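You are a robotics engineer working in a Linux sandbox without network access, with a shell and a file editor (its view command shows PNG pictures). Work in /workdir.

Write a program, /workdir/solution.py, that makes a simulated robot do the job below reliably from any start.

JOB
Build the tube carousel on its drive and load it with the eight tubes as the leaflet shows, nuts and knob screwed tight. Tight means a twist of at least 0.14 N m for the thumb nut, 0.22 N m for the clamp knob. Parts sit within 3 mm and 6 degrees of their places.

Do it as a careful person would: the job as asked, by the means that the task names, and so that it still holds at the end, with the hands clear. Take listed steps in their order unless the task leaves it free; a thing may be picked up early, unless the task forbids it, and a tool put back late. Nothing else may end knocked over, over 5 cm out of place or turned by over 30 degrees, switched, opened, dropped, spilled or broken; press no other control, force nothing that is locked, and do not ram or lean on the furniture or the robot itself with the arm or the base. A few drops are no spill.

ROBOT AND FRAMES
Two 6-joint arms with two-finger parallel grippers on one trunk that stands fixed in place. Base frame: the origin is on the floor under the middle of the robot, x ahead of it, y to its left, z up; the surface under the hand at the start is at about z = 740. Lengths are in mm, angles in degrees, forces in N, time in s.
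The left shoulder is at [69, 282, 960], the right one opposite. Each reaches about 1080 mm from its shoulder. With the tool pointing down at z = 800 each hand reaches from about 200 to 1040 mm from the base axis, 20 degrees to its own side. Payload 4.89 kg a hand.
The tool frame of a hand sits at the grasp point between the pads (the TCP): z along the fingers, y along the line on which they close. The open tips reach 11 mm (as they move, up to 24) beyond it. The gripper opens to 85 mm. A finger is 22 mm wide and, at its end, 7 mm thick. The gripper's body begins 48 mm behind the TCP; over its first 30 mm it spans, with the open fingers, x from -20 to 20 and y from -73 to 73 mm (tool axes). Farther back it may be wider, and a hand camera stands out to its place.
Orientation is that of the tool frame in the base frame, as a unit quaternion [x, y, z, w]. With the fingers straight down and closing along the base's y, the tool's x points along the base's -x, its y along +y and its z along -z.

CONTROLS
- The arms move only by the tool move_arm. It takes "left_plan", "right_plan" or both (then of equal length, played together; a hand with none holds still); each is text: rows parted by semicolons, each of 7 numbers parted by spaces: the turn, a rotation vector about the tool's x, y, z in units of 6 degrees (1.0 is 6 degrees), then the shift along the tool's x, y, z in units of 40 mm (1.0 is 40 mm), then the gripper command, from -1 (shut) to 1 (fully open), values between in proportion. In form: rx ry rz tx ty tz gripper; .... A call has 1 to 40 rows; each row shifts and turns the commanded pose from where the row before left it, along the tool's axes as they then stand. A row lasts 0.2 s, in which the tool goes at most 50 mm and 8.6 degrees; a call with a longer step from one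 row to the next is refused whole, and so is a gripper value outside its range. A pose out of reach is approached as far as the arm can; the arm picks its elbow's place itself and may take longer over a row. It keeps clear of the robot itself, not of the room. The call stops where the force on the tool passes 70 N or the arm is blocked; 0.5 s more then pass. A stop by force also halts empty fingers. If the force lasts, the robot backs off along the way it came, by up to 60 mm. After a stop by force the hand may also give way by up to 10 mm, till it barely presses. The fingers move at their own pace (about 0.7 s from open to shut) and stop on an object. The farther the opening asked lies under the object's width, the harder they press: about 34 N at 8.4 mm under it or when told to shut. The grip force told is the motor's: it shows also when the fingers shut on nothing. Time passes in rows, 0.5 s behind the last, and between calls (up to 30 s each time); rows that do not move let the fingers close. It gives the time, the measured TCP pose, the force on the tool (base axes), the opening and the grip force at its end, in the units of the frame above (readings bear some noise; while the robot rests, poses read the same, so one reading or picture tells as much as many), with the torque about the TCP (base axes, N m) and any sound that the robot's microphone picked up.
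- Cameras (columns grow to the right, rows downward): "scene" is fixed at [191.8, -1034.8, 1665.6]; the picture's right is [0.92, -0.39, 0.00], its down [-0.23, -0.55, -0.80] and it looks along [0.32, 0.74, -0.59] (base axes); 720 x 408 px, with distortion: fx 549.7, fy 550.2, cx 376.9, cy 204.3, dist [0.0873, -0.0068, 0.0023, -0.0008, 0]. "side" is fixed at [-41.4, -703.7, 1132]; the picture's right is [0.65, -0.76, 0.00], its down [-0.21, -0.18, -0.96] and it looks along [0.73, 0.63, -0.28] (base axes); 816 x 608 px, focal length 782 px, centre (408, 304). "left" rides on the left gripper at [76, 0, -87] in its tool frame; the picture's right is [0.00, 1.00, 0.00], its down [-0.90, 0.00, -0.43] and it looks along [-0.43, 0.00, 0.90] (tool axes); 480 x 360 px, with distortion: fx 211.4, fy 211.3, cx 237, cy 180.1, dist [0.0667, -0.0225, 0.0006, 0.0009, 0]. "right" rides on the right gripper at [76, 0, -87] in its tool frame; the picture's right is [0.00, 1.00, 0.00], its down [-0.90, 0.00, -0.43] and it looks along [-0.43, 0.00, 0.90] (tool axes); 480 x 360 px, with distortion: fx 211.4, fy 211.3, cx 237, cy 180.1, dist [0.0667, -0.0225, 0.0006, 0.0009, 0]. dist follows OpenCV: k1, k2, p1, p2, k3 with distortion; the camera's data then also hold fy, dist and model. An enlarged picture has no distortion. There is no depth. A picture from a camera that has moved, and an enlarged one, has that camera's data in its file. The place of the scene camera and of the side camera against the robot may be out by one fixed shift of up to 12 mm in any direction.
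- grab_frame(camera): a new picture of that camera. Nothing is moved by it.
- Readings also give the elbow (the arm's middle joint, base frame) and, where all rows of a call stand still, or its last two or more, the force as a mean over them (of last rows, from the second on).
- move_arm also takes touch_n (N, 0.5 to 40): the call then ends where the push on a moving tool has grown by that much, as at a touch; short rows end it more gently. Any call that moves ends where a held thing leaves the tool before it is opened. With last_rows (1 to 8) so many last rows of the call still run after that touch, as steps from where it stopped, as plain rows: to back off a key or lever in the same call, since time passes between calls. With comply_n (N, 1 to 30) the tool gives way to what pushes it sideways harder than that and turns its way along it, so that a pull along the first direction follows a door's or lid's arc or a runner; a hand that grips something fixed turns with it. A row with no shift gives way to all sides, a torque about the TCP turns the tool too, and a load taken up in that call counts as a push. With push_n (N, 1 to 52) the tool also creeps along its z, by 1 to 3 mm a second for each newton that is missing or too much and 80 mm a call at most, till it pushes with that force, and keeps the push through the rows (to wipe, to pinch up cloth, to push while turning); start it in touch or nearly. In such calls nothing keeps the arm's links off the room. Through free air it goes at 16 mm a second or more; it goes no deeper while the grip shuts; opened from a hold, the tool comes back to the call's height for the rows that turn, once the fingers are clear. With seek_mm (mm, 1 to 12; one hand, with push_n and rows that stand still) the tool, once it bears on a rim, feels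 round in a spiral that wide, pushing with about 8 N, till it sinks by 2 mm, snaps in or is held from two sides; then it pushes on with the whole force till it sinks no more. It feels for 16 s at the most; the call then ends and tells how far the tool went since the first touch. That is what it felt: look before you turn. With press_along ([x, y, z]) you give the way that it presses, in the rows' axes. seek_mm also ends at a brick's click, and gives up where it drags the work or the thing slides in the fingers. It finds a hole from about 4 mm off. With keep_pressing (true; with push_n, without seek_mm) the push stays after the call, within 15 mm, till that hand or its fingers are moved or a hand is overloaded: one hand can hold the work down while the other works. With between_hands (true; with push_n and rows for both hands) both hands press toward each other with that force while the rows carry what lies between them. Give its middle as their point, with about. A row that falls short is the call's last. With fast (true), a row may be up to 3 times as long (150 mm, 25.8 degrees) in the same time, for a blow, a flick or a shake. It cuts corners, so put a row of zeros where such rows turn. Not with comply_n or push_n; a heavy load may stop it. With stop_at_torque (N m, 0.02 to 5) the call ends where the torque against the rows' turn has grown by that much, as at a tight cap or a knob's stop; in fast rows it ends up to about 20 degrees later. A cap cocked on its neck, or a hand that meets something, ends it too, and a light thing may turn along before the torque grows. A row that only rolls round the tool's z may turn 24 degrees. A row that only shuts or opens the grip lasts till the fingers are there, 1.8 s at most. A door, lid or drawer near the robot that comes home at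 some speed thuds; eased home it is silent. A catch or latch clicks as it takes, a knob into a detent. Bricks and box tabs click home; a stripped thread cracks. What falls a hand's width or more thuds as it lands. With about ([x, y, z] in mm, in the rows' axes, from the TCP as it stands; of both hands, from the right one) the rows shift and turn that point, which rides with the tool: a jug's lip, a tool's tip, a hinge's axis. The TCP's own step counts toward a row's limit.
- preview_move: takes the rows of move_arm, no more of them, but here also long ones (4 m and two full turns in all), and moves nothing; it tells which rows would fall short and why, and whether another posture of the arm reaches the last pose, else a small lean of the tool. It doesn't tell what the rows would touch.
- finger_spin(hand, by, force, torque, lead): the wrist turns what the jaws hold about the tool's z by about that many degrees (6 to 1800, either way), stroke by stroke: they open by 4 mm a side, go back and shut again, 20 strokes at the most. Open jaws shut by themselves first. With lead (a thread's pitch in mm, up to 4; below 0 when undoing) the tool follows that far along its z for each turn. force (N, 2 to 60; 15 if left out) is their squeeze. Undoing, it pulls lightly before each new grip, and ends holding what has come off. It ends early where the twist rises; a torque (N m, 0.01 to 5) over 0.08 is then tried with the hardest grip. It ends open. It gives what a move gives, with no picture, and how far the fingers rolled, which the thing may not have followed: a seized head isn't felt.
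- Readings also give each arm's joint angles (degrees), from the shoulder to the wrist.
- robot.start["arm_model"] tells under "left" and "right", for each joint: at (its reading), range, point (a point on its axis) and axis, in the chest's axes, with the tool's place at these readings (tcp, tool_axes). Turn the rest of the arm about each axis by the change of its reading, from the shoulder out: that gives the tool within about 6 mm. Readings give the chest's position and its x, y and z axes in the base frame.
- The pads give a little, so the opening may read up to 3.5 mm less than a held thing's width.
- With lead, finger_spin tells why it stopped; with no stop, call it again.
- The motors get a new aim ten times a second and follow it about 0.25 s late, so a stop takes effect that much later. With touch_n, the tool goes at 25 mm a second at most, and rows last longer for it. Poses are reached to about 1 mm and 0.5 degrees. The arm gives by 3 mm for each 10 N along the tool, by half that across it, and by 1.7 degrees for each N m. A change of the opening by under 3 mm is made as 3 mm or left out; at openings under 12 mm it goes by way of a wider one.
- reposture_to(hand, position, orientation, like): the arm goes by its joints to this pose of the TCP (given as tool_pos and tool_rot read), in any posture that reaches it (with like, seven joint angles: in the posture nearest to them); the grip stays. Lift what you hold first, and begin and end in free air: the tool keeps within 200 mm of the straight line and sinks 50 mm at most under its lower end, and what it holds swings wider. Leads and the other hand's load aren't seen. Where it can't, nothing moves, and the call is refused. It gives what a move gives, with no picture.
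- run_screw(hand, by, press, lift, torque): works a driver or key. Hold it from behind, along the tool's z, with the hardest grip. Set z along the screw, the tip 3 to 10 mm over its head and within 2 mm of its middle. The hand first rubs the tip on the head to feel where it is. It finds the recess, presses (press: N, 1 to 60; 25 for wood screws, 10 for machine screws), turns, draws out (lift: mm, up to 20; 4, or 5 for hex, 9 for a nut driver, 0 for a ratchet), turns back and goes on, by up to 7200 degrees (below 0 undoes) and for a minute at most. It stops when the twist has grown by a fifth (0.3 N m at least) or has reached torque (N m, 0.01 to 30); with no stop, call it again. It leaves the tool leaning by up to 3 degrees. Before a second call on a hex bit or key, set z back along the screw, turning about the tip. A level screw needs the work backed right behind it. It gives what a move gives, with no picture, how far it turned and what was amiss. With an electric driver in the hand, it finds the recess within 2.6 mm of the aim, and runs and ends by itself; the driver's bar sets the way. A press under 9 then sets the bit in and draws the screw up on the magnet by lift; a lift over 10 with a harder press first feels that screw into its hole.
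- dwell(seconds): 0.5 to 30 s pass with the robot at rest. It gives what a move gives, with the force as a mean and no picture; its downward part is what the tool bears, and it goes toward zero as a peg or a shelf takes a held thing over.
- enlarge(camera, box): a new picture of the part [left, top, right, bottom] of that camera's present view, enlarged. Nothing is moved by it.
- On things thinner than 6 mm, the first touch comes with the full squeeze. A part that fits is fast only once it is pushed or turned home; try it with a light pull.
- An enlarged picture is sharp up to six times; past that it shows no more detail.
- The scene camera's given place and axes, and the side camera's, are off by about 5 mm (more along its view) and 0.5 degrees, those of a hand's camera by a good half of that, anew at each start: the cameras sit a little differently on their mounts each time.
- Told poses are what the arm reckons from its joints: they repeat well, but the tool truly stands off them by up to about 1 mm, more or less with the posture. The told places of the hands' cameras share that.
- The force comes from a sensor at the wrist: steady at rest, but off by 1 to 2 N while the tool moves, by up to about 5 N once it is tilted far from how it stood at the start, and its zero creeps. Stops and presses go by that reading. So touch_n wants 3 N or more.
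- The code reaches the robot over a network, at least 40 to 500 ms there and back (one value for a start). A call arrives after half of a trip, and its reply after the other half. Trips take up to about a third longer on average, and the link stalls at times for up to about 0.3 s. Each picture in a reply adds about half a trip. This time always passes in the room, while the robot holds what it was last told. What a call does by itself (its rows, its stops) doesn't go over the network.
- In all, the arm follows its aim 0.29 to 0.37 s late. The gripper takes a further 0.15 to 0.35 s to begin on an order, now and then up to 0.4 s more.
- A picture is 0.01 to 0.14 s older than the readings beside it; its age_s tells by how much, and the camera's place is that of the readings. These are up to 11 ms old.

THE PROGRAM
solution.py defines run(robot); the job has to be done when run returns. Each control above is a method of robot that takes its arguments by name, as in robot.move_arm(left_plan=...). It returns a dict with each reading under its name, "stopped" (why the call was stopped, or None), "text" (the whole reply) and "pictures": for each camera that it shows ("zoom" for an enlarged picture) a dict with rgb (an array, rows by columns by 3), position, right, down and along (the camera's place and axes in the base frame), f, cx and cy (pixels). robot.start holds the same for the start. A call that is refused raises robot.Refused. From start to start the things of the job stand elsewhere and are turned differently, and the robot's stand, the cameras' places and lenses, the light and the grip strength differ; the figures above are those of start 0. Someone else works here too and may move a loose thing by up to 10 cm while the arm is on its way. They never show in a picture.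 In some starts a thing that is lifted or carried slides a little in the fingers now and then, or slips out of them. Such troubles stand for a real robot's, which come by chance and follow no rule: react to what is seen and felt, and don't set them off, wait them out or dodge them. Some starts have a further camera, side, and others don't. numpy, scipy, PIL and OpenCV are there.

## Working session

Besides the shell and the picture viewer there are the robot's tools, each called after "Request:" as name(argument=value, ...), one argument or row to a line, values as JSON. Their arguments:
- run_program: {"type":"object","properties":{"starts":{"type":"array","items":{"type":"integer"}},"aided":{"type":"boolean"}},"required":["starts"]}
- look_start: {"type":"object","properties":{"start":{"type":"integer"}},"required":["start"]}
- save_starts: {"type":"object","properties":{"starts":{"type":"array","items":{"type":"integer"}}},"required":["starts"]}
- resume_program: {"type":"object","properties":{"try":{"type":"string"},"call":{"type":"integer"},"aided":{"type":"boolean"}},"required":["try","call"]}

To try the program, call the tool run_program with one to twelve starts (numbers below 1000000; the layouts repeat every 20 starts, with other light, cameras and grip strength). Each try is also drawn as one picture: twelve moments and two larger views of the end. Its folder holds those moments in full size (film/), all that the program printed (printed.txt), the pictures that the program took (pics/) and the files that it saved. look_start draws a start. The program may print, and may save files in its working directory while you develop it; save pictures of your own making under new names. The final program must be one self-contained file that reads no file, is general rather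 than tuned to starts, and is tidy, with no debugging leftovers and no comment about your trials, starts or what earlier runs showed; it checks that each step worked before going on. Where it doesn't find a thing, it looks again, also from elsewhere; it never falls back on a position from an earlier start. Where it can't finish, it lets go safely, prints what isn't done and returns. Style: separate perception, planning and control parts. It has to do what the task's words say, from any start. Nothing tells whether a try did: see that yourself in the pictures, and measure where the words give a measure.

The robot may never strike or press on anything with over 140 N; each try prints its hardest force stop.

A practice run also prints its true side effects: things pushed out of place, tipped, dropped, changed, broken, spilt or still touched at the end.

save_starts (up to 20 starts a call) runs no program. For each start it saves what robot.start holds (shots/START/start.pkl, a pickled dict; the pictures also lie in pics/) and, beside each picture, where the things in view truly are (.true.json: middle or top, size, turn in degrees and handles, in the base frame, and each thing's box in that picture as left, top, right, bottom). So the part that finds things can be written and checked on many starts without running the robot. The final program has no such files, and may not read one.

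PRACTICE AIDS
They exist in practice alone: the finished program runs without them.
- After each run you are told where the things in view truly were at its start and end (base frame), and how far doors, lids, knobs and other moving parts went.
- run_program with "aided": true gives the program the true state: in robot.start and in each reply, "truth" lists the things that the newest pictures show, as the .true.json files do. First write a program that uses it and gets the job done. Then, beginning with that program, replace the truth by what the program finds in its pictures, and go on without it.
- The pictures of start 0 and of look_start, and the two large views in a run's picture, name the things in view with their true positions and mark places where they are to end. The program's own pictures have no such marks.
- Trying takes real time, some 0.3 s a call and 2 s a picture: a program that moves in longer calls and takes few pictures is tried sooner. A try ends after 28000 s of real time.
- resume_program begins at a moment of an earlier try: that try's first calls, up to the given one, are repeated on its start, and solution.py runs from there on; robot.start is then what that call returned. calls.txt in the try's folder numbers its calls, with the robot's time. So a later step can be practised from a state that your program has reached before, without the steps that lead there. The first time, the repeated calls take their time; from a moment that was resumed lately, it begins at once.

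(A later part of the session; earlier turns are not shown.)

```bash
cd /workdir && cat src/20_shapes.py
```

```text
# ======================================================================================
# PERCEPTION: how the things look, and where they are
# ======================================================================================

COLOURS = {                             # range of hue, least saturation, change toward a grey background
    "red": ((-18, 10), 0.40, unit([-2, 1, 1])),
    "orange": ((10, 30), 0.42, unit([-1, 0, 1])),
    "brass": ((31, 68), 0.22, unit([-2, -1, 3])),
    "cream": ((26, 66), 0.13, ANY),
    "teal": ((165, 208), 0.28, unit([2, -1, -1])),
    "blue": ((208, 242), 0.32, unit([2, 1, -3])),
}
TUBE_PROFILE = ((9.15, 84.3, 99.6), (8.0, 0.5, 78.3))
PROFILES = {                            # radius and levels of a round part's coloured body, and of what is below it
    RING: ((21.9, 0.6, 11.8),), SPACER: ((9.0, 0.5, 39.6),), NUT: ((10.6, 4.2, 14.0), (6.9, 0.1, 4.0)),
    KNOB: ((19.5, 9.6, 22.0), (14.0, 0.3, 8.0)), BLUE_TUBE: TUBE_PROFILE, CREAM_TUBE: TUBE_PROFILE}
BORES = {RING: (9.0, 9.0), SPACER: (4.0, 4.0), NUT: (3.7, 3.3), KNOB: (4.5, 0.0)}       # below and above


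def table_colour(rgb):
    """The table's colour in a picture whose upper middle shows little else."""
    rows, columns = rgb.shape[:2]
    return np.median(rgb[rows // 9:rows // 2, columns // 4:3 * columns // 4].reshape(-1, 3), 0)


def has_colour(rgb, colour):
    """Which of these balanced pixels (rows by columns by 3) are of the colour."""
    hue, saturation, value = np.moveaxis(cv2.cvtColor(rgb, cv2.COLOR_RGB2HSV), -1, 0)
    if colour in ("black", "grey"):
        return (saturation < 0.3) & ((value < 0.62) == (colour == "black"))
    (low, high), least, _ = COLOURS[colour]
    return ((hue - low) % 360 <= high - low) & (saturation > least) & (value > 0.25)


def part_shape(kind):
    """The function that gives a part's outline as seen from a point, both in the part's frame."""
    def round_part(eye):
        body, *below = PROFILES[kind]
        pieces = [barrel(eye, *body, COLOURS[kind.colour][2]), *(barrel(eye, *b, count=32) for b in below)]
        for bore, level in zip(BORES.get(kind, ()), (0, kind.height)):
            if bore:
                pieces.append(circle(level * Z, bore, ANY, 14))
        outline = joined(*pieces)
        hidden = [cylinder(*piece).grown(-0.45).blocks(eye, outline.points) for piece in PROFILES[kind]]
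        return outline.only(~np.any(hidden, 0))

    def lower_disc(eye):
        return joined(rims(eye, (0, 0), 90, 0.5, 7.7, BRIGHTER, 72), circle(48 * Z, 15.6, DARKER, 32),
                      polygon(at_height((0, 0), 48) + 8.84 * heading([45, 135, 225, 315]), BRIGHTER, 5),
                      *(circle(p + 8 * Z, 9.5, ANY, 14) for p in POCKETS),
                      *(flanks(eye, s, 3, 53, 62, DARKER, 5) for s in STUDS))

    def upper_disc(eye):
        return joined(rims(eye, (0, 0), 90, 0.3, 3.7, ANY, 72), circle(22 * Z, 15.7), circle(22 * Z, 4.6),
                      *(rims(eye, p, 8.5, 0, 3, ANY, 18) for p in POCKETS),
                      *(rims(eye, s, 3.7, 0, 3, ANY, 8) for s in STUDS))

    return {LOWER_DISC: lower_disc, UPPER_DISC: upper_disc}.get(kind, round_part)


def drive_shape(eye):
    return joined(rims(eye, (0, 0), 55.5, 26, 30, COLOURS["teal"][2], 48),
                  polygon([(-70, -75, 7), (70, -75, 7), (70, 75, 7), (-70, 75, 7)]),
                  polygon([(-103, 0, 9), (-66.6, 14, 9), (-66.6, -14, 9)], COLOURS["brass"][2]))


def screw_shape(eye):
    return joined(circle(0 * Z, 2.0, BRIGHTER), circle(0 * Z, 4.1))


def rack_shape(eye):
    return joined(polygon([(-44, -98, 35), (44, -98, 35), (44, 98, 35), (-44, 98, 35)]),
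                  *(silhouette(eye, 9.15, 86, 104, ANY, p, 14) for p in RACK_PLACES))


def leaflet_shape(eye):
    return polygon([(0, -210, 0), (303, -210, 0), (303, 210, 0), (0, 210, 0)], DARKER, 40).placed(LEAFLET_SHEET)


@dataclass
class Sighting:
    pose: Pose
    quality: float          # the share of its visible outline that lies on edges
    visible: float          # the share of its outline that is in sight
    points: int = 0         # how many points of the outline are in sight

    def holds(self, quality, visible=0.5):
        return self.quality >= quality and self.visible >= visible

    @property
    def evidence(self):
        return (self.quality - 0.4) * self.points


def best_guesses(view, shape, guesses, reach, directions=(X, Y)):
    """Each guess shifted, within reach along the directions, to where the shape agrees best; the best first."""
    step = max(1.2 * float(view.pixel_size(guesses[0].p)), 0.4, reach / 24)
    ticks = step * np.arange(-np.ceil(reach / step), np.ceil(reach / step) + 1)
    shifts = np.stack(np.meshgrid(*[ticks] * len(directions)), -1).reshape(-1, len(directions)) @ directions
    outlines = (shape(guess.local(view.camera.p)).placed(guess) for guess in guesses)
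    scores = np.array([agreement(view, outline, shifts) for outline in outlines])
    return [guesses[i].shifted(shifts[scores[i].argmax()]) for i in np.argsort(-scores.max(1))]


def refine(view, shape, guess, firmness, frame=None, reach=2.0):
    """Fits the shape from a guess. firmness maps the free ones among the shifts (0 to 2) and the turns
    (3 to 5) of the frame, by default an upright one at the guess, to how firmly each is tied to the guess."""
    frame = frame or Pose(guess.p)
    in_frame, free = frame.inverse() @ guess, np.eye(6)[list(firmness)]
    outline = shape(guess.local(view.camera.p))
    visible = view.sees(guess.apply(outline.points))
    if visible.sum() < 10:
        return Sighting(guess, 0.0, visible.mean())
    finest = max(0.5, 1.5 * float(view.pixel_size(guess.p)))
    pose, quality = fit_edges(view, outline.only(visible), lambda p: frame.nudged(p @ free) @ in_frame,
                              list(firmness.values()), np.geomspace(max(reach, finest), finest, 5))
    return Sighting(pose, quality, visible.mean(), visible.sum())


def locate(view, shape, guess, reach, turns=None):
    """Finds the shape within reach of the guess at the same level; with turns, also turned by any of them."""
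    guesses = [Pose(guess.p, turn(Z, angle) @ guess.R) for angle in ((0,) if turns is None else turns)]
    rough = best_guesses(view, shape, guesses, reach)[0]
    return refine(view, shape, rough, {0: 0, 1: 0} if turns is None else {0: 0, 1: 0, 5: 0})


def locate_leaning(view, kind, guesses, reach):
    """Finds a round part that lies or leans much as one of the guesses does, and on the same ground."""
    shape, body, sightings = part_shape(kind), kind.solids[0].pose.p, []
    coarse = view.coarser(1.4 if kind in TUBES else 0.9, guesses[0].p)
    for pose in best_guesses(coarse, shape, guesses, reach)[:10]:
        ground = pose.p[2] - kind.depth(pose.R)
        for near in (3.0, 1.5, 1.0):
            sighting = refine(view, shape, pose, {0: 0, 1: 0, 2: 2, 3: 0.03, 4: 0.03, 5: 0.03},
                              Pose(pose.apply(body)), near)
            ray = sighting.pose.apply(body) - view.camera.p
            gap = sighting.pose.p[2] - kind.depth(sighting.pose.R) - ground
            pose = sighting.pose.shifted(-gap * ray / ray[2])
        sightings.append(replace(sighting, pose=pose))
    return max(sightings, key=lambda sighting: sighting.evidence)


def locate_on_post(view, kind, lowest, span):
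    """Finds an upright part that sits about at the pose lowest, or up to span above it."""
    shape = part_shape(kind)
    turns = (-4, -2, 0, 2, 4) if kind.period else (0,)
    guesses = [Pose(lowest.p + rise * Z, turn(Z, angle) @ lowest.R)
               for rise in np.arange(0, span + 2, 3) for angle in turns]
    rough = best_guesses(view, shape, guesses, 1.5)[0]
    return refine(view, shape, rough, {0: 0.5, 1: 0.5, 2: 0.02, 5: 0.05})


def locate_in_grip(view, kind, guess):
    """Finds a held part. It may have slid straight down; only if that doesn't explain the picture has it
    also shifted sideways or swung about the line on which the pads close."""
    shape = part_shape(kind)
    rough = best_guesses(view, shape, [guess.shifted(-6 * Z)], 12, [Z])[0]
    slid = refine(view, shape, rough, {0: 2, 1: 2, 2: 0.02, 5: 0.05}, reach=3)
    grip = Pose(guess.apply(kind.grip_level * Z), view.tool.R)
    swings = [grip.nudged([0, 0, 0, 0, angle, 0]) @ grip.inverse() @ guess for angle in range(-18, 19, 3)]
    rough = best_guesses(view.coarser(0.6, grip.p), shape, swings, 7, view.tool.R.T[::2])[0]
    swung = refine(view, shape, rough, {0: 0.25, 1: 1, 2: 0.15, 3: 0.5, 4: 0.1, 5: 0.15}, grip, reach=3)
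    return swung if swung.quality > slid.quality + 0.15 else slid


def colour_share(view, kind, pose):
    """The share of a part's body that shows its colour."""
    if kind.period:
        rings = [(radius, kind.floor) for radius in (45, 70)]
    else:
        radius, low, high = PROFILES[kind][0]
        rings = [(0.72 * radius, level) for level in (low + 2, high - 1)]
    points = pose.apply(np.concatenate([circle(level * Z, radius, count=12).points for radius, level in rings]))
    colours = view.sample(view.smooth, view.project(points))
    glare = (kind.colour == "brass") & (colours[:, 0] > 0.97 * view.smooth.max()) & (colours[:, 0] > 1.25)
    matches = (has_colour(colours[None], kind.colour)[0] | glare)[view.sees(points)]
    return matches.mean() if len(matches) else 0.0


def blobs(view, colour, level, least_area):
    """Where patches of the colour that belong to nothing known would be if they lay at this level; the
    largest first (areas in mm2)."""
    mask = has_colour(view.smooth, colour)
    mask[mask] = view.has_bare_backdrop(np.argwhere(mask)[:, ::-1])
    _, _, stats, centres = cv2.connectedComponentsWithStats(mask.astype(np.uint8))
    points = view.on_level(centres[1:], level)
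    areas = stats[1:, cv2.CC_STAT_AREA] * view.pixel_size(points) ** 2
    return [points[i] for i in np.argsort(-areas)
            if areas[i] > least_area and flat_distance(points[i], view.camera.p) < 600]


def disc_spots(view):
    """Where on the table the rim of a disc may show, the likeliest first."""
    pixels = np.stack(np.meshgrid(*(np.arange(20, n - 20, 1.5) for n in view.size)), -1).reshape(-1, 2)
    centres = view.on_level(pixels, TABLE + 3)
    centres = centres[view.sees(centres)]
    middle = view.on_level(view.centre, TABLE + 3)
    scores = agreement(view, circle(middle, 90, ANY, 36), centres - middle) / 36
    spots = []
    while len(spots) < 3 and scores.max(initial=0) > 0.25:
        spots.append(centres[scores.argmax()])
        scores[np.linalg.norm(centres - spots[-1], axis=1) < 90] = 0
    rim = circle(0 * Z, 90, ANY, 48)
    return [spot for spot in spots if refine(view, lambda eye: rim, Pose(spot), {0: 0, 1: 0}, reach=4).holds(0.35)]


def candidates(view, kinds):
    """Groups of kinds that look alike from afar, each with the places in line with which one of them may be."""
    discs = [kind for kind in kinds if kind.period]
    if discs:
        yield discs, disc_spots(view)
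    for colour in dict.fromkeys(kind.colour for kind in kinds if not kind.period):
        yield [kind for kind in STEPS if kind.colour == colour], blobs(view, colour, TABLE + 10, 50)


def attitudes(kind):
    """A spread of axes, other than upright ones, in which a round part may come to rest."""
    pitches = [90] if kind in TUBES else np.arange(22.5, 91 if kind.reversible else 180, 22.5)
    girth = 2 * np.pi * max(kind.radius, kind.height / 2)
    return [leaning(yaw, pitch) for pitch in pitches
            for yaw in np.linspace(0, 360, int(girth * np.sin(np.radians(pitch)) / 3.4), endpoint=False)]


def resting_poses(view, kind, spot, attitudes):
    """The poses in which a round part rests on something with the middle of its body in line with the spot."""
    pixel, poses = view.project(spot), []
    grounds = [(None, TABLE)] + [(solid, solid.top) for solid in view.solids if solid.bears]
    for axes in attitudes:
        body = axes @ kind.solids[0].pose.p
        rise = kind.depth(axes) + body[2]
        for ground, level in grounds:
            point = view.on_level(pixel, level + rise)
            if (ground is None or ground.distance(at_height(point, level)) < 2) and view.sees(point[None])[0]:
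                poses.append(Pose(point - body, axes))
    return poses


def is_part(view, kind, sighting):
    return sighting.holds(0.35, 0.3) and colour_share(view, kind, sighting.pose) > 0.5


def sightings_near(view, spot, kind):
    """The ways in which a part of the kind fits what shows in line with the spot."""
    shape = part_shape(kind)
    if kind.period:
        return [locate(view, shape, Pose(at_height(spot, TABLE)), 6, np.arange(0, kind.period, 3.0))]
    level = [turn(Y, pitch) for pitch in ((0, 180) if kind.thread else (0,))]
    found = [locate(view, shape, pose, 12) for pose in resting_poses(view, kind, spot, level)]
    if not any(sighting.holds(0.75) for sighting in found):
        guesses = resting_poses(view, kind, spot, attitudes(kind))
        tilted = guesses and locate_leaning(view, kind, guesses, 5)
        if tilted and abs(tilted.pose.axis[2]) < 0.97:
            found.append(replace(tilted, quality=tilted.quality - 0.08))
    return found


def recognise(view, spot, kinds):
    """The part, of one of these kinds, that shows in line with the spot, or None."""
    if not kinds[0].period:
        patches = [p for p in blobs(view, kinds[0].colour, spot[2], 50) if flat_distance(p, spot) < 25]
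        spot = patches[0] if patches else spot
    found = [(sighting.evidence, Part(kind, sighting.pose))
             for kind in kinds for sighting in sightings_near(view, spot, kind)
             if is_part(view, kind, sighting) and sighting.holds(0.35 if kind.period else 0.45, 0.6)]
    return max(found, key=lambda entry: entry[0])[1] if found else None


def find_drive(view):
    sightings = [locate(view, drive_shape, Pose(at_height(p, TABLE)), 12, np.arange(0, 360, 6.0))
                 for p in blobs(view, "teal", TABLE + 28, 3000)[:3]]
    return max(sightings, key=lambda s: s.quality * s.visible, default=None)


def find_rack(view):
    guesses = [Pose(at_height(p - place, TABLE)) for p in blobs(view, "blue", TABLE + 95, 120)[:6]
               for place in RACK_PLACES]
    if not guesses:
        return None
    return locate(view, rack_shape, best_guesses(view, rack_shape, guesses, 8)[0], 3, np.arange(-6, 7, 2.0))


def find_leaflet(view, drive):
    """The leaflet stands behind the drive and faces the robot."""
    guesses = [upright(drive.p + (170, y, 0), yaw) for y in (-280, -180, -80) for yaw in np.arange(-12, 13, 1.5)]
    rough = best_guesses(view, leaflet_shape, guesses, 70)[0]
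    return refine(view, leaflet_shape, rough, {0: 0, 1: 0, 5: 0}, reach=6)


def calibrate(screws, drive):
    """The camera's place on the tool and the drive's pose that best explain where the drive's screws showed.

    screws lists, for each sighting, the view, the screw's number and where the view seemed to show it.
    """
    nominal = screws[0][0].tool.inverse() @ screws[0][0].camera

    def unpack(p):
        return nominal.nudged(p[:6]), drive.nudged([p[6], p[7], 0, 0, 0, p[8]])

    def misses(p):
        mount, pose = unpack(p)
        errors = []
        for view, number, point in screws:
            seen, expected = view.camera.local(point), (view.tool @ mount).local(pose.apply(SCREWS[number]))
            errors.append(expected[:2] - seen[:2] * expected[2] / seen[2])
        return np.concatenate([*errors, 0.2 * p[:6] / (2, 2, 2, 0.25, 0.25, 0.25)])

    result = least_squares(misses, np.zeros(9), loss="soft_l1", f_scale=0.3)
    return (*unpack(result.x), float(np.median(np.abs(result.fun[:-6]))))
```

```bash
cd /workdir && cat src/30_planning.py src/40_control.py
```

```text
# ======================================================================================
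# PLANNING: what is in the way, by which route a hand goes, and how it takes a part
# ======================================================================================

TRAVEL_MARGIN = 25.0        # room kept all round while a hand travels
LEAST_MARGIN = 3.0          # room needed where it takes or leaves a part ...
AMPLE_MARGIN = 14.0         # ... and the room there beyond which more is no better
JAW_PLAY = 12.0             # by how much the jaws open wider than a part
HOVER = 20.0                # how far a carried part stops above its entry
TILTS = (0, 15, -15, 30, -30, 45, -45, 55, -55)


class Bench:
    """What is known to stand on the bench."""

    def __init__(self):
        self.drive = self.rack = self.leaflet = None
        self.loose, self.fitted = [], []

    def fixtures(self):
        known = ((self.drive, DRIVE_SOLIDS), (self.rack, RACK_SOLIDS + WALL_SOLIDS), (self.leaflet, LEAFLET_SOLIDS))
        return [solid.placed(pose) for pose, solids in known if pose for solid in solids]

    def solids(self, without=None):
        parts = [part for part in self.loose + self.fitted if part is not without]
        return self.fixtures() + [solid for part in parts for solid in part.solids()]

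    def holds(self, point):
        """Whether the point lies over the table, between its edges and the walls."""
        return np.all(self.rack.local(point)[:2] > TABLE_EDGES) and all(
            solid.placed(self.rack).distance(point) > 0 for solid in WALL_SOLIDS)

    def missing(self, kind):
        return len(STEPS[kind]) - sum(part.kind is kind for part in self.loose + self.fitted)

    def complete(self):
        return all(self.missing(kind) <= 0 for kind in STEPS)

    def stock(self, kind):
        return [part for part in self.loose if part.kind is kind]

    def carousel_solids(self, kinds):
        """The solids that the carousel will have once the parts of these kinds are on it."""
        return [solid.placed(self.drive @ Pose(spot + kind.seat * Z))
                for kind in kinds for spot in STEPS[kind] for solid in kind.solids]

    def free_spot(self, part):
        """The roomy place on the table, in front of the drive, that is nearest to the part."""
        ahead, aside = np.meshgrid(np.arange(-260, -40, 20.0), np.arange(-340, 341, 20.0))
        spots = self.drive.apply(np.stack([ahead, aside, 0 * ahead], -1).reshape(-1, 3))
        solids = self.solids(without=part) + self.carousel_solids(STEPS)
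        room = np.min([solid.distance(spots + z * Z) for solid in solids for z in (0, 50)], 0) - part.kind.radius
        return spots[np.argmax(10 * np.minimum(room, 65) - np.linalg.norm(spots - part.pose.p, axis=1))]


@lru_cache(maxsize=None)
def hand_balls(opening):
    """The hand as balls (middle and radius) in the tool's frame; its boxes count as points on their faces."""
    points = np.concatenate([solid.hull(max(7.0, min(solid.half))) for solid in gripper_solids(opening)])
    return np.concatenate([np.c_[points, np.zeros(len(points))], HOUSING])


class Body:
    """An arm with its hand and what that holds (a part with its pose in the tool's frame), among solids."""

    def __init__(self, side, opening, solids, load=None):
        self.side, self.solids = side, solids
        points = np.concatenate([solid.hull(10) for solid in load.solids()]) if load else np.zeros((0, 3))
        self.balls = np.concatenate([hand_balls(round(opening)), np.c_[points, np.zeros(len(points))]])

    def room(self, tools):
        """For each pose of the tool the distance to the nearest solid, up to twice the travel margin."""
        arms = [Arm(self.side, tool) for tool in tools]
        hands = np.array([tool.apply(self.balls[:, :3]) for tool in tools])
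        links, origins = np.array([arm.balls for arm in arms]), np.array([tool.p for tool in tools])
        room = np.full(len(tools), 2 * TRAVEL_MARGIN)
        for solid in self.solids:
            room = np.minimum(room, (solid.distance(links[..., :3]) - links[..., 3]).min(1))
            near = solid.distance(origins) < 260
            if near.any():
                room[near] = np.minimum(room[near], (solid.distance(hands[near]) - self.balls[:, 3]).min(1))
        above_table = (hands[..., 2] - self.balls[:, 3]).min(1) > TABLE + 1
        return np.where(above_table & np.array([arm.possible for arm in arms]), room, -1000.0)


def between(side, start, end, step=40.0, twist=8.0):
    """Poses from start to end in even steps; the wrist rolls the way that stays within its range."""
    def coordinates(tool):
        lean, arm = swing(-Z, tool.axis), Arm(side, tool)
        yaw, expected = bearing(-(turn(-lean) @ tool.R)[:, 0]), arm.bearing + arm.roll
        return np.r_[tool.p, lean, expected + wrap(yaw - expected)]

    first = coordinates(start)
    change = coordinates(end) - first
    count = int(max(np.linalg.norm(change[:3]) / step, (np.linalg.norm(change[3:6]) + abs(change[6])) / twist)) + 1
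    states = first + change * np.arange(1, count + 1)[:, None] / count
    return [Pose(state[:3], turn(state[3:6]) @ pointing_down(state[6])) for state in states]


def way_out(side, tool, level, slant):
    """The tool raised to the level, straight up or slanting back along its axis, and leaned away from the
    shoulder as far as it takes to stay within reach."""
    tool = tool.shifted(max(level - tool.p[2], 0) * (tool.axis / tool.axis[2] if slant else Z))
    across = heading(Arm(side, tool).bearing - 90)
    leaned = (Pose(tool.p, turn(across, lean) @ tool.R) for lean in range(0, 41, 5))
    return next((pose for pose in leaned if Arm(side, pose).stretch < 0.97), tool)


def route(body, start, goal):
    """The lowest list of waypoints on which the body gets to the goal with room to spare, or None."""
    end_room = body.room([start, goal])

    def clear(waypoints):
        tools = [start] + [tool for a, b in zip([start] + waypoints, waypoints)
                           for tool in between(body.side, a, b, 15, 6)]
        places = np.array([tool.p for tool in tools])
        needed = np.full(len(tools), TRAVEL_MARGIN)
        for end, room in zip((start, goal), end_room):
            away = np.hypot(*(places - end.p)[:, :2].T) + [np.linalg.norm(end.turn_to(t)) / 2 for t in tools]
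            needed = np.minimum(needed, min(0.7 * room, room - 1, AMPLE_MARGIN) + 0.2 * away)
        return np.all(body.room(tools[::4]) >= needed[::4]) and np.all(body.room(tools) >= needed)

    if end_room[1] < 0:
        return None
    if clear([goal]):
        return [goal]
    for detour in (False, True):
        for level in np.arange(min(start.p[2], goal.p[2]), 1140, 30):
            hub = [Pose((480, 150 * SIDES[body.side], level), pointing_down())] if detour else []
            for leaving, arriving in ((0, 0), (1, 0), (0, 1)):
                waypoints = [way_out(body.side, start, level, leaving), *hub,
                             way_out(body.side, goal, level, arriving), goal]
                if clear(waypoints):
                    return waypoints
    return None


@dataclass
class Berth:
    """Where a part is to be let go."""
    pose: Pose
    entry: float            # the level of its underside at which it first meets something there
    spot: np.ndarray = None     # its place on the carousel, if it goes there

    def at(self, level):
        return Pose(at_height(self.pose.p, level), self.pose.R)

    def within(self, carousel, kind):
        """The same berth on a carousel that was measured to stand in this frame."""
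        yaw = self.pose.yaw + (wrap(carousel.yaw - self.pose.yaw, kind.period) if kind.period else 0)
        return replace(self, pose=upright(at_height(carousel.apply(self.spot), self.pose.p[2]), yaw))


@dataclass
class Transfer:
    """How one hand moves a part to a berth."""
    part: Part
    side: str
    grip: Pose              # the tool in the part's frame
    lift: np.ndarray        # the way from there to where the hand waits and looks
    berth: Berth
    cost: float


def grasp(part, spin, tilt):
    """The tool's pose that grips the part, spun about its axis and tilted about the closing line."""
    kind = part.kind
    axes = part.pose.R @ turn(Z, spin) @ turn(Y, tilt) @ pointing_down()
    tool = Pose(part.pose.apply(kind.grip_level * Z) - kind.grip_depth * axes[:, 2], axes)
    tips = tool.apply([(x, 0, tip_reach(kind.grip_width)) for x in (-PAD_HALF, PAD_HALF)])
    floor = part.pose.p[2] + kind.floor if part.standing else part.middle[2] - kind.radius
    return tool.shifted(max(floor + 2.5 - tips[:, 2].min(), 0) * Z)


def cheapest(body, options, target=None):
    """The best of the options, each a cost, a choice and the tool's poses on the way. Lack of room adds to
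    the cost, and so does a target that the camera can't see from the last pose."""
    best = (np.inf, None)
    for cost, choice, tools in sorted(options, key=lambda option: option[0]):
        if cost >= best[0]:
            break
        room = body.room(tools[:1])[0]
        if room < LEAST_MARGIN or cost + 4 * (AMPLE_MARGIN - room) >= best[0]:
            continue
        room = min(room, body.room(tools[1:]).min())
        cost += 4 * max(AMPLE_MARGIN - room, 0)
        if target is not None and any(solid.blocks((tools[-1] @ CAMERA).p, target)[0] for solid in body.solids):
            cost += 40
        if room >= LEAST_MARGIN and cost < best[0]:
            best = (cost, choice)
    return best


def ways_to_take(side, part, tilt):
    kind = part.kind
    rise = max(45, kind.height - kind.grip_level + 30)
    for spin in np.arange(0, 360, (kind.period or 15) if part.standing else 180):
        tool = grasp(part, spin, tilt)
        if tool.axis[2] > -0.5 or not Arm(side, tool).possible:
            continue
        for slant in (0, 1) if tilt and kind not in TUBES else (0,):
            lift = rise * (tool.axis / tool.axis[2] if slant else Z)
            beyond = [way_out(side, tool, tool.p[2] + rise + more, slant) for more in (120, 80, 40)]
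            yield (15 * slant + 0.06 * abs(Arm(side, tool).roll), (part.pose.inverse() @ tool, lift),
                   [tool, *beyond, *(tool.shifted(share * lift) for share in (0.25, 0.5, 0.75, 1))])


def ways_to_leave(side, kind, grip, berths):
    for berth in berths:
        for spin in np.arange(0, 360, kind.period or 15):
            spun = replace(berth, pose=berth.pose @ Pose(R=turn(Z, spin)))
            tools = [spun.at(level) @ grip for level in np.linspace(berth.pose.p[2], berth.entry + HOVER, 6)]
            yield 0.06 * abs(Arm(side, tools[0]).roll), spun, tools


def plan_transfer(part, berths, solids):
    """The best way to take the part and leave it at one of the berths, or None."""
    best = None
    for side in sorted(SIDES, key=lambda side: -SIDES[side] * part.pose.p[1]):
        body = Body(side, part.kind.grip_width + JAW_PLAY, solids)
        crossing = 0.25 * max(-SIDES[side] * part.pose.p[1], 0)
        for tilt in TILTS:
            cost = crossing + 1.5 * abs(tilt)
            if best and cost >= best.cost:
                break
            taking, way = cheapest(body, ways_to_take(side, part, tilt), part.pose.apply([part.kind.grip_level * Z]))
            leaving, berth = cheapest(body, ways_to_leave(side, part.kind, way[0], berths)) if way else (0, None)
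            if berth and (best is None or cost + taking + leaving < best.cost):
                best = Transfer(part, side, *way, berth, cost + taking + leaving)
    return best


# ======================================================================================
# CONTROL: the hands
# ======================================================================================

WAITING = {"left": (400, 330, 1060), "right": (400, -380, 1060)}
STROKE = 320.0              # the wrist's roll in one stroke of spinning a nut down


class Setback(Exception):
    """Something didn't go as planned; after a new look the step can be tried again."""


class Hand:
    """One arm with its gripper and its camera."""

    def __init__(self, robot, side, bench):
        self.robot, self.side, self.bench = robot, side, bench
        self.lens = robot.start["pictures"][side]
        self.mount, self.white = CAMERA, None
        self.bias = np.zeros(3)     # from the tool's reading to its steadier place as the pictures tell it
        self.drive = None           # where this hand finds the drive
        self.load = None            # the part that it holds, with its pose in the tool's frame
        self.asked = WIDE_OPEN
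        self.read(robot.start)

    def read(self, reply):
        axes = Rotation.from_quat(reply[f"{self.side}_tool_rot"]).as_matrix()
        self.pose = Pose(reply[f"{self.side}_tool_pos"] + self.bias, axes)
        self.opening = reply[f"{self.side}_width"]

    @property
    def held_pose(self):
        return self.pose @ self.load.pose

    def solids(self):
        opening = max(self.opening, self.load.kind.grip_width if self.load else 0) + 1
        return [solid.placed(self.pose) for solid in gripper_solids(opening)]

    def look(self, points=None, solids=()):
        """A picture, enlarged on the points if there are any; the solids and the fingers may be in the way."""
        size = np.array(self.lens["rgb"].shape[1::-1], float)
        middle = half = size / 2
        if points is not None:
            local = (self.pose @ self.mount).local(points)
            rays = np.clip(local[:, :2] / np.maximum(local[:, 2:], 20), -1.2, 1.2)
            rays *= 1 + np.polyval([*self.lens["dist"][1::-1], 0], (rays ** 2).sum(1, keepdims=True))
            pixels = np.clip(rays * self.lens["f"] + (self.lens["cx"], self.lens["cy"]), 0, size)
            half = half * np.clip(((np.ptp(pixels, axis=0) + 8) / size).max(), 1 / 6, 1)
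            middle = np.clip((pixels.min(0) + pixels.max(0)) / 2, half, size - half)
        corners = [int(round(n)) for n in (*(middle - half), *(middle + half))]
        picture = self.robot.enlarge(camera=self.side, box=corners)["pictures"]["zoom"]
        axes = Rotation.from_matrix(np.array([picture[name] for name in ("right", "down", "along")]).T)
        told = Pose(picture["position"], axes.as_matrix()) @ CAMERA.inverse()
        self.bias += 0.4 * (told.p - self.pose.p)
        self.pose = told
        if self.white is None:
            self.white = table_colour(picture["rgb"])
        return View(picture, told, self.mount, self.white, [*solids, *self.solids()])

    def follow(self, tools, **options):
        """Takes the tool through these poses, one for each row. Tells why it was stopped, if it was."""
        rows = [" ".join(f"{n:.5f}" for n in (*a.turn_to(b) / 6, *a.local(b.p) / 40, 2 * self.asked / WIDE_OPEN - 1))
                for a, b in zip([self.pose] + tools, tools)]
        for first in range(0, len(rows), 40):
            reply = self.robot.move_arm(**{f"{self.side}_plan": ";".join(rows[first:first + 40])}, **options)
            self.read(reply)
            if self.load and self.opening < self.load.kind.grip_width - 4.5:
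                name, self.load = self.load.kind.name, None
                raise Setback(f"the {name} slipped out of the fingers")
            if reply["stopped"]:
                return reply["stopped"]
        return None

    def move(self, *waypoints):
        """Goes through free air from waypoint to waypoint, and comes to rest at each."""
        tools = [self.pose]
        for waypoint in waypoints:
            leg = between(self.side, tools[-1], waypoint, 32 if self.load else 45)
            if len(leg) > 1 or waypoint is waypoints[-1] or np.linalg.norm(waypoint.p - tools[-1].p) > 2:
                tools += leg + [waypoint] * 2
        stopped = self.follow(tools[1:])
        if stopped:
            raise Setback(f"the {self.side} arm was stopped: {stopped}")

    def travel(self, goal, opening=None):
        """Goes to the goal round what stands on the bench, its fingers opening as asked on the way."""
        self.asked = self.asked if opening is None else opening
        body = Body(self.side, self.load.kind.grip_width if self.load else self.asked, self.bench.solids(), self.load)
        waypoints = route(body, self.pose, goal)
        if waypoints is None:
            raise Setback(f"the {self.side} hand has no clear way to {goal.p.round()}")
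        self.move(*waypoints)

    def wait_aside(self):
        place = Pose(WAITING[self.side], pointing_down())
        if np.linalg.norm(self.pose.p - place.p) > 10:
            self.travel(place, WIDE_OPEN)

    def feel(self, *legs, force=8.0):
        """Goes slowly along the legs, each a pose and a step, and tells whether it touched something."""
        tools = [self.pose]
        for goal, step in legs:
            tools += between(self.side, tools[-1], goal, step)
        return bool(self.follow(tools[1:], touch_n=force))

    def seek(self):
        """Feels round for the opening while pressing down lightly, and sinks into it."""
        self.follow([self.pose] * 2, push_n=10, seek_mm=4, press_along=list(-self.pose.R[2]))

    def set_jaws(self, opening):
        self.asked = float(np.clip(opening, 0, WIDE_OPEN))
        self.follow([self.pose])

    def grip(self, kind, squeeze):
        self.set_jaws(kind.grip_width - squeeze)
        if not -4.5 < self.opening - kind.grip_width < 2.5:
            raise Setback(f"the fingers closed to {self.opening} mm, not on the {kind.name}")

    def release(self):
        width, self.load = self.load.kind.grip_width, None
        self.set_jaws(width + JAW_PLAY)

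    def roll(self, degrees, advance=0.0, **options):
        """Rolls the tool about its axis, clockwise seen from behind, while it advances along it."""
        count = int(abs(degrees) / 23.5) + 1
        step, tools = Pose(advance / count * Z, turn(Z, degrees / count)), [self.pose]
        for _ in range(count):
            tools.append(tools[-1] @ step)
        return self.follow(tools[1:], **options)

    def spin_down(self, kind, centre, strokes):
        """Runs a nut or knob down its thread in long, light strokes. The wrist starts rolled fully back."""
        for _ in range(strokes):
            self.grip(kind, 4)
            resisted = self.roll(Arm(self.side, self.pose).roll + STROKE / 2, stop_at_torque=0.1)
            self.set_jaws(kind.grip_width + 9)
            centre = centre - kind.pitch * STROKE / 360 * Z
            if resisted:
                break
            self.roll(Arm(self.side, self.pose).roll - STROKE / 2)
            self.follow([Pose(centre, pointing_down(self.pose.yaw + 180))])

    def tighten(self, kind):
        """Turns the nut or knob between the open fingers until it is tight; tells whether it got so."""
        for _ in range(4):
            reply = self.robot.finger_spin(hand=self.side, by=720, lead=kind.pitch, torque=kind.torque)
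            self.read(reply)
            self.asked = min(self.opening, WIDE_OPEN)
            if "rose to the torque" in reply["text"]:
                return True
        return False
```

```bash
cd /workdir && cat src/45_scout.py src/50_job.py
```

```text
# ======================================================================================
# LOOKING ROUND: where the hands go to see, and what is concluded
# ======================================================================================

OVERVIEWS = ((620, 20, 1060), (520, 200, 1100), (520, -60, 1100), (680, 120, 1100))
STATIONS = {"left": ((170, 330), (0, 320), (-240, 300), (-100, 30)),        # ahead of and beside the drive
            "right": ((0, -280), (-240, -280), (170, -330), (60, -30))}
STATION_LEVEL = 1080.0
CALIBRATION = ((0, 1040), (110, 915), (0, 915), (-110, 915))                # the tool's yaw and level


class Scout:
    """Finds the things of the job with the hands' cameras, and keeps the bench's record of them true."""

    def __init__(self, hands, bench):
        self.hands, self.bench = hands, bench

    def engage(self, side):
        """The hand of that side, once the other one is out of its way."""
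        for hand in self.hands.values():
            if hand.side != side:
                hand.wait_aside()
        return self.hands[side]

    def take_stock(self):
        for side in ("right", "left"):
            self.hands[side].wait_aside()
            self.hands[side].look()
        self.find_fixtures(self.engage("left"))
        for side in SIDES:
            hand = self.engage(side)
            self.calibrate_hand(hand)
            if side == "left":
                self.bench.drive = hand.drive
                self.find_fixtures(hand)
                self.find_tubes(hand)
            for station in STATIONS[side][:3]:
                if not self.bench.complete():
                    self.scan_from(hand, station)
        self.search(self.bench.complete, yaws=(0,))

    def find_fixtures(self, hand):
        bench = self.bench
        for place in OVERVIEWS:
            hand.travel(Pose(place, pointing_down()), WIDE_OPEN)
            view = hand.look()
            drive, rack = find_drive(view), find_rack(view)
            if drive and rack and drive.holds(0.4) and rack.holds(0.25, 0.4):
                leaflet = find_leaflet(view, drive.pose)
                if leaflet.holds(0.3, 0.2):
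                    bench.drive, bench.leaflet = hand.drive or drive.pose, leaflet.pose
                    bench.rack = Pose(rack.pose.p, bench.drive.R)
                    return
        raise Setback("the drive, the rack and the leaflet aren't to be seen")

    def calibrate_hand(self, hand):
        """Learns from the drive's four screws how the camera sits on the hand, and where the drive is."""
        drive, seen = self.bench.drive, []
        for yaw, level in CALIBRATION:
            hand.travel(Pose(at_height(drive.p, level), pointing_down(yaw)), WIDE_OPEN)
            for number, screw in enumerate(drive.apply(SCREWS)):
                view = hand.look(screw + 12 * heading([45, 135, 225, 315]))
                sighting = locate(view, screw_shape, Pose(screw), 9)
                if sighting.holds(0.4, 0.9):
                    seen.append((view, number, sighting.pose.p))
        if len(seen) < 9:
            raise Setback("the drive's screws aren't to be seen")
        mount, drive, error = calibrate(seen, drive)
        if error > 0.5:
            raise Setback(f"the {hand.side} camera's pictures don't agree with one another")
        hand.mount, hand.drive = mount, drive

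    def find_tubes(self, hand):
        bench = self.bench
        hand.travel(Pose(at_height(bench.rack.p, 1020), pointing_down()), WIDE_OPEN)
        view = hand.look(bench.rack.apply(box((-55, -110, 35), (55, 110, 105)).hull()))
        bench.rack = Pose(locate(view, rack_shape, bench.rack, 8).pose.p, bench.rack.R)
        for place in bench.rack.apply(RACK_PLACES):
            kind = max(TUBES, key=lambda kind: colour_share(view, kind, Pose(place)))
            if colour_share(view, kind, Pose(place)) > 0.4:
                bench.loose.append(Part(kind, Pose(place)))

    def scan_from(self, hand, station, yaw=0.0):
        place = at_height(self.bench.drive.apply((*station, 0)), STATION_LEVEL)
        hand.travel(way_out(hand.side, Pose(place, pointing_down(yaw)), STATION_LEVEL, False), WIDE_OPEN)
        self.scan(hand)

    def scan(self, hand):
        """Strikes from the record the loose parts that have gone from view, and enters new ones."""
        bench = self.bench
        view = hand.look()
        for part in [part for part in bench.loose if part.standing and part.kind not in TUBES]:
            view.solids = bench.solids(without=part) + hand.solids()
            if (view.sees(part.solids()[0].hull()).all() and colour_share(view, part.kind, part.pose) < 0.3
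                    and not self.sight(hand, part, 6)):
                bench.loose.remove(part)
        for kinds, spots in candidates(view, [kind for kind in STEPS if bench.missing(kind) > 0]):
            for spot in spots:
                view.solids = bench.solids() + hand.solids()
                if bench.holds(spot) and view.sees(spot[None])[0]:
                    self.identify(hand, spot, kinds)

    def identify(self, hand, spot, kinds):
        reach = max(kind.radius for kind in kinds) + 22
        view = hand.look(cylinder(reach, TABLE, TABLE + max(kind.height for kind in kinds), spot).hull(),
                         self.bench.solids())
        part = recognise(view, spot, kinds)
        if part and all(np.linalg.norm(part.middle - other.middle) > 0.8 * (part.kind.radius + other.kind.radius)
                        for other in self.bench.loose):
            self.bench.loose.append(part)

    def search(self, found, yaws=(0, 70, -70)):
        """Looks the bench over, from more and more sides, until found() holds."""
        for yaw, side in product(yaws, SIDES):
            for station in reversed(STATIONS[side]):
                if found():
                    return
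                with suppress(Setback):
                    self.scan_from(self.engage(side), station, yaw)

    def view_of(self, hand, part, reach):
        points = np.concatenate([solid.hull() for solid in part.solids()])
        load = Part(hand.load.kind, hand.held_pose).solids() if hand.load else []
        return hand.look(np.concatenate([points + reach * way for way in (X, -X, Y, -Y)]),
                         self.bench.solids(without=part) + load)

    def sight(self, hand, part, reach):
        """Measures anew where the part is; tells whether it is within reach of where it was thought to be."""
        view = self.view_of(hand, part, reach)
        sighting = locate(view, part_shape(part.kind), part.pose, reach, (-6, -3, 0, 3, 6) if part.kind.period else None)
        if not is_part(view, part.kind, sighting):
            return False
        part.pose = sighting.pose
        return True

    def sight_load(self, hand):
        """Measures anew how the held part sits in the fingers."""
        kind = hand.load.kind
        points = np.concatenate([solid.hull() for solid in Part(kind, hand.held_pose).solids()])
        view = hand.look(np.concatenate([points + 4 * Z, points - 16 * Z]))
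        sighting = locate_in_grip(view, kind, hand.held_pose)
        if not sighting.holds(0.3, 0.3):
            raise Setback(f"the {kind.name} isn't in the fingers as it should be")
        hand.load.pose = hand.pose.inverse() @ sighting.pose

    def carousel_frame(self, hand):
        """The frame, on the table, of what is built so far: by its uppermost disc, if that can be seen."""
        discs = [part for part in self.bench.fitted if part.kind.period]
        if not discs:
            return hand.drive
        disc = discs[-1]
        seen = not hand.load.kind.period and self.sight(hand, disc, 2)
        return upright(at_height(disc.pose.p if seen else hand.drive.p, TABLE),
                       hand.drive.yaw + wrap(disc.pose.yaw - hand.drive.yaw, disc.kind.period))


# ======================================================================================
# THE JOB
# ======================================================================================

ATTEMPTS = 6


class Job:
    def __init__(self, robot):
        self.bench = Bench()
        self.hands = {side: Hand(robot, side, self.bench) for side in SIDES}
        self.scout = Scout(self.hands, self.bench)
        self.working = self.hands["left"]
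        self.open_spots = {kind: list(spots) for kind, spots in STEPS.items()}

    def carry_out(self):
        self.scout.take_stock()
        for step, kind in enumerate(STEPS):
            if kind.period:
                self.clear_footprint(list(STEPS)[:step], kind)
            while self.open_spots[kind]:
                self.persist(self.install, kind)

    def persist(self, action, *arguments):
        for attempts_left in reversed(range(ATTEMPTS)):
            try:
                return action(*arguments)
            except Setback as trouble:
                if not attempts_left:
                    raise
                print(f"Trying again: {trouble}.")
                with suppress(Setback):
                    self.regroup()

    def regroup(self):
        """Gets the working hand empty and clear, and looks at how things lie round it now."""
        hand = self.working
        self.empty(hand)
        self.scout.scan(hand)
        hand.travel(way_out(hand.side, Pose(hand.pose.p, pointing_down()), 1000, False), WIDE_OPEN)
        self.scout.scan(hand)

    def empty(self, hand):
        if not hand.load:
            hand.set_jaws(max(hand.asked, hand.opening + 8))
        hand.feel((way_out(hand.side, hand.pose, min(hand.pose.p[2] + 70, 980), False), 5), force=20)
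        if hand.load:
            part = Part(hand.load.kind, hand.held_pose)
            berth = self.table_berth(part)
            self.put(hand, part, replace(berth, pose=upright(berth.pose.p, part.pose.yaw)))
            self.withdraw(hand, berth)

    def berths(self, kind):
        drive = self.bench.drive
        return [Berth(drive @ Pose(spot + (kind.seat + kind.glide + kind.thread) * Z), TABLE + kind.entry, spot)
                for spot in self.open_spots[kind]]

    def table_berth(self, part):
        return Berth(Pose(self.bench.free_spot(part)), TABLE)

    def clear_footprint(self, done, disc):
        """Moves aside the parts that would be hard to get at once this disc is on the drive."""
        later = [kind for kind in STEPS if kind not in done and kind is not disc]
        for part in [part for part in self.bench.loose if part.kind in later and part.kind not in TUBES]:
            if flat_distance(part.pose.p, self.bench.drive.p) > 190:
                continue
            others = [solid for other in self.bench.loose if other is not part and other.kind in later
                      for solid in other.solids()]
            built = self.bench.fixtures() + self.bench.carousel_solids(list(STEPS)[:list(STEPS).index(part.kind)])
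            plan = plan_transfer(part, self.berths(part.kind), others + built)
            if plan is None or plan.cost > 60:
                try:
                    self.set_aside(part)
                except Setback as trouble:
                    print(f"Left for later: {trouble}.")
                    self.regroup()

    def set_aside(self, part):
        plan = plan_transfer(part, [self.table_berth(part)], self.bench.solids(without=part))
        if plan is None:
            raise Setback(f"the {part.kind.name} can't be got at")
        hand = self.pick(plan)
        self.put(hand, part, plan.berth)
        self.withdraw(hand, plan.berth)

    def install(self, kind):
        """Takes a loose part of the kind to one of its places on the carousel."""
        bench = self.bench
        self.scout.search(lambda: bench.stock(kind))
        parts = bench.stock(kind)
        if not parts:
            raise Setback(f"no {kind.name} is to be seen")
        plans = (plan_transfer(part, self.berths(kind), bench.solids(without=part)) for part in parts)
        plan = next(filter(None, plans), None)
        if plan is None:
            return self.set_aside(parts[0])
        part, hand = plan.part, self.pick(plan)
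        berth = self.put(hand, part, plan.berth)
        if kind.thread:
            self.screw_down(hand, part, berth)
        self.withdraw(hand, berth)
        self.confirm(hand, part, berth)

    def pick(self, plan):
        part, kind = plan.part, plan.part.kind
        hand = self.working = self.scout.engage(plan.side)
        hand.travel((part.pose @ plan.grip).shifted(plan.lift), kind.grip_width + JAW_PLAY)
        if not self.scout.sight(hand, part, 8):
            self.bench.loose.remove(part)
            raise Setback(f"the {kind.name} isn't where it was seen")
        tool = part.pose @ plan.grip
        if hand.feel((tool.shifted(0.85 * plan.lift), 5), (tool.shifted(0.1 * plan.lift), 5), (tool, 2)):
            if np.linalg.norm(hand.pose.p - tool.p) > 3:
                raise Setback(f"the fingers met something on their way to the {kind.name}")
        hand.grip(kind, kind.squeeze)
        self.scout.sight(hand, part, 3)
        self.bench.loose.remove(part)
        hand.load = Part(kind, hand.pose.inverse() @ part.pose)
        if hand.feel((hand.pose.shifted(plan.lift), 5), force=25):
            hand.release()
            raise Setback(f"the {kind.name} doesn't come free")
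        return hand

    def put(self, hand, part, berth):
        """Lowers the held part into the berth and lets it go there. Returns the berth as it was found."""
        kind = part.kind
        hand.travel(berth.at(berth.entry + HOVER) @ hand.load.pose.inverse())
        for twist in (0, 0, 1.2, -1.2) if kind.period else (0, 0, 0):
            self.scout.sight_load(hand)
            if berth.spot is not None:
                berth = berth.within(self.scout.carousel_frame(hand), kind)
            if self.lower(hand, replace(berth, pose=berth.pose @ Pose(R=turn(Z, twist)))):
                part.pose = berth.pose
                hand.release()
                self.bench.loose.append(part)
                return berth
            hand.feel((hand.pose.shifted((berth.entry + HOVER - hand.held_pose.p[2]) * Z), 5), force=25)
        raise Setback(f"the {kind.name} doesn't go into its place")

    def lower(self, hand, berth):
        """Lowers the held part by touch, and tells whether it got all the way down."""
        kind, grip, rest = hand.load.kind, hand.load.pose.inverse(), berth.pose.p[2]
        end = rest if kind.glide and berth.spot is not None else rest - 3

        def sink(berth):
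            legs = [(berth.at(level) @ grip, step) for level, step in ((berth.entry - 3, 2), (rest + 4, 5), (end, 1.5))
                    if end <= level < hand.held_pose.p[2] and (step != 5 or level < berth.entry - 3)]
            if legs:
                hand.feel(*legs)
            return hand.held_pose.p[2] < rest + 2

        hand.move(berth.at(berth.entry + 5) @ grip)
        if sink(berth):
            return True
        if berth.spot is None:
            return False
        blocked_at = hand.held_pose.p[2]
        hand.seek()
        return hand.held_pose.p[2] < blocked_at - 1.5 and sink(replace(berth, pose=Pose(at_height(hand.held_pose.p, rest), hand.held_pose.R)))

    def withdraw(self, hand, berth):
        hand.move(hand.pose.shifted(max(berth.entry + HOVER - berth.pose.p[2], 45) * Z))

    def screw_down(self, hand, part, berth):
        """Takes the nut or knob afresh, right on its axis, spins it down and tightens it."""
        kind = part.kind
        level = berth.pose.p[2] + kind.grip_level + kind.grip_depth
        hand.move(hand.pose.shifted(25 * Z))
        above = Pose(at_height(part.pose.p, level + 25), pointing_down())
        hand.travel(Pose(above.p, pointing_down(Arm(hand.side, above).bearing + STROKE / 2)))
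        if not self.scout.sight(hand, part, 3):
            raise Setback(f"the {kind.name} didn't stay on its thread")
        centre = at_height(part.pose.p, level)
        hand.feel((Pose(centre, hand.pose.R), 4))
        hand.spin_down(kind, centre, int((360 * kind.thread / kind.pitch - 200) / STROKE))
        hand.roll(Arm(hand.side, hand.pose).roll)
        if not hand.tighten(kind):
            raise Setback(f"the {kind.name} doesn't get tight")

    def confirm(self, hand, part, berth):
        """Checks by eye that the part sits in its place, and enters it as fitted."""
        kind = part.kind
        seat = part.pose = berth.at(TABLE + kind.seat)
        if not self.scout.sight(hand, part, 5) or flat_distance(part.pose.p, seat.p) > (4 if kind in TUBES else 2.2):
            raise Setback(f"the {kind.name} doesn't sit in its place")
        self.bench.loose.remove(part)
        self.bench.fitted.append(part)
        self.open_spots[kind] = [spot for spot in self.open_spots[kind] if spot is not berth.spot]

    def stand_down(self):
        """Lets go safely, and takes both hands clear."""
        with suppress(Setback):
            if self.working.load:
                self.empty(self.working)
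        for hand in self.hands.values():
            with suppress(Setback):
                hand.wait_aside()

    def undone(self):
        return ", ".join(f"{len(spots)} x {kind.name}" for kind, spots in self.open_spots.items() if spots)


def run(robot):
    job = Job(robot)
    try:
        job.carry_out()
        print("The carousel is built, tightened and loaded.")
    except (Setback, robot.Refused) as trouble:
        print(f"Stopped: {trouble}. Not fitted: {job.undone()}.")
    job.stand_down()
```

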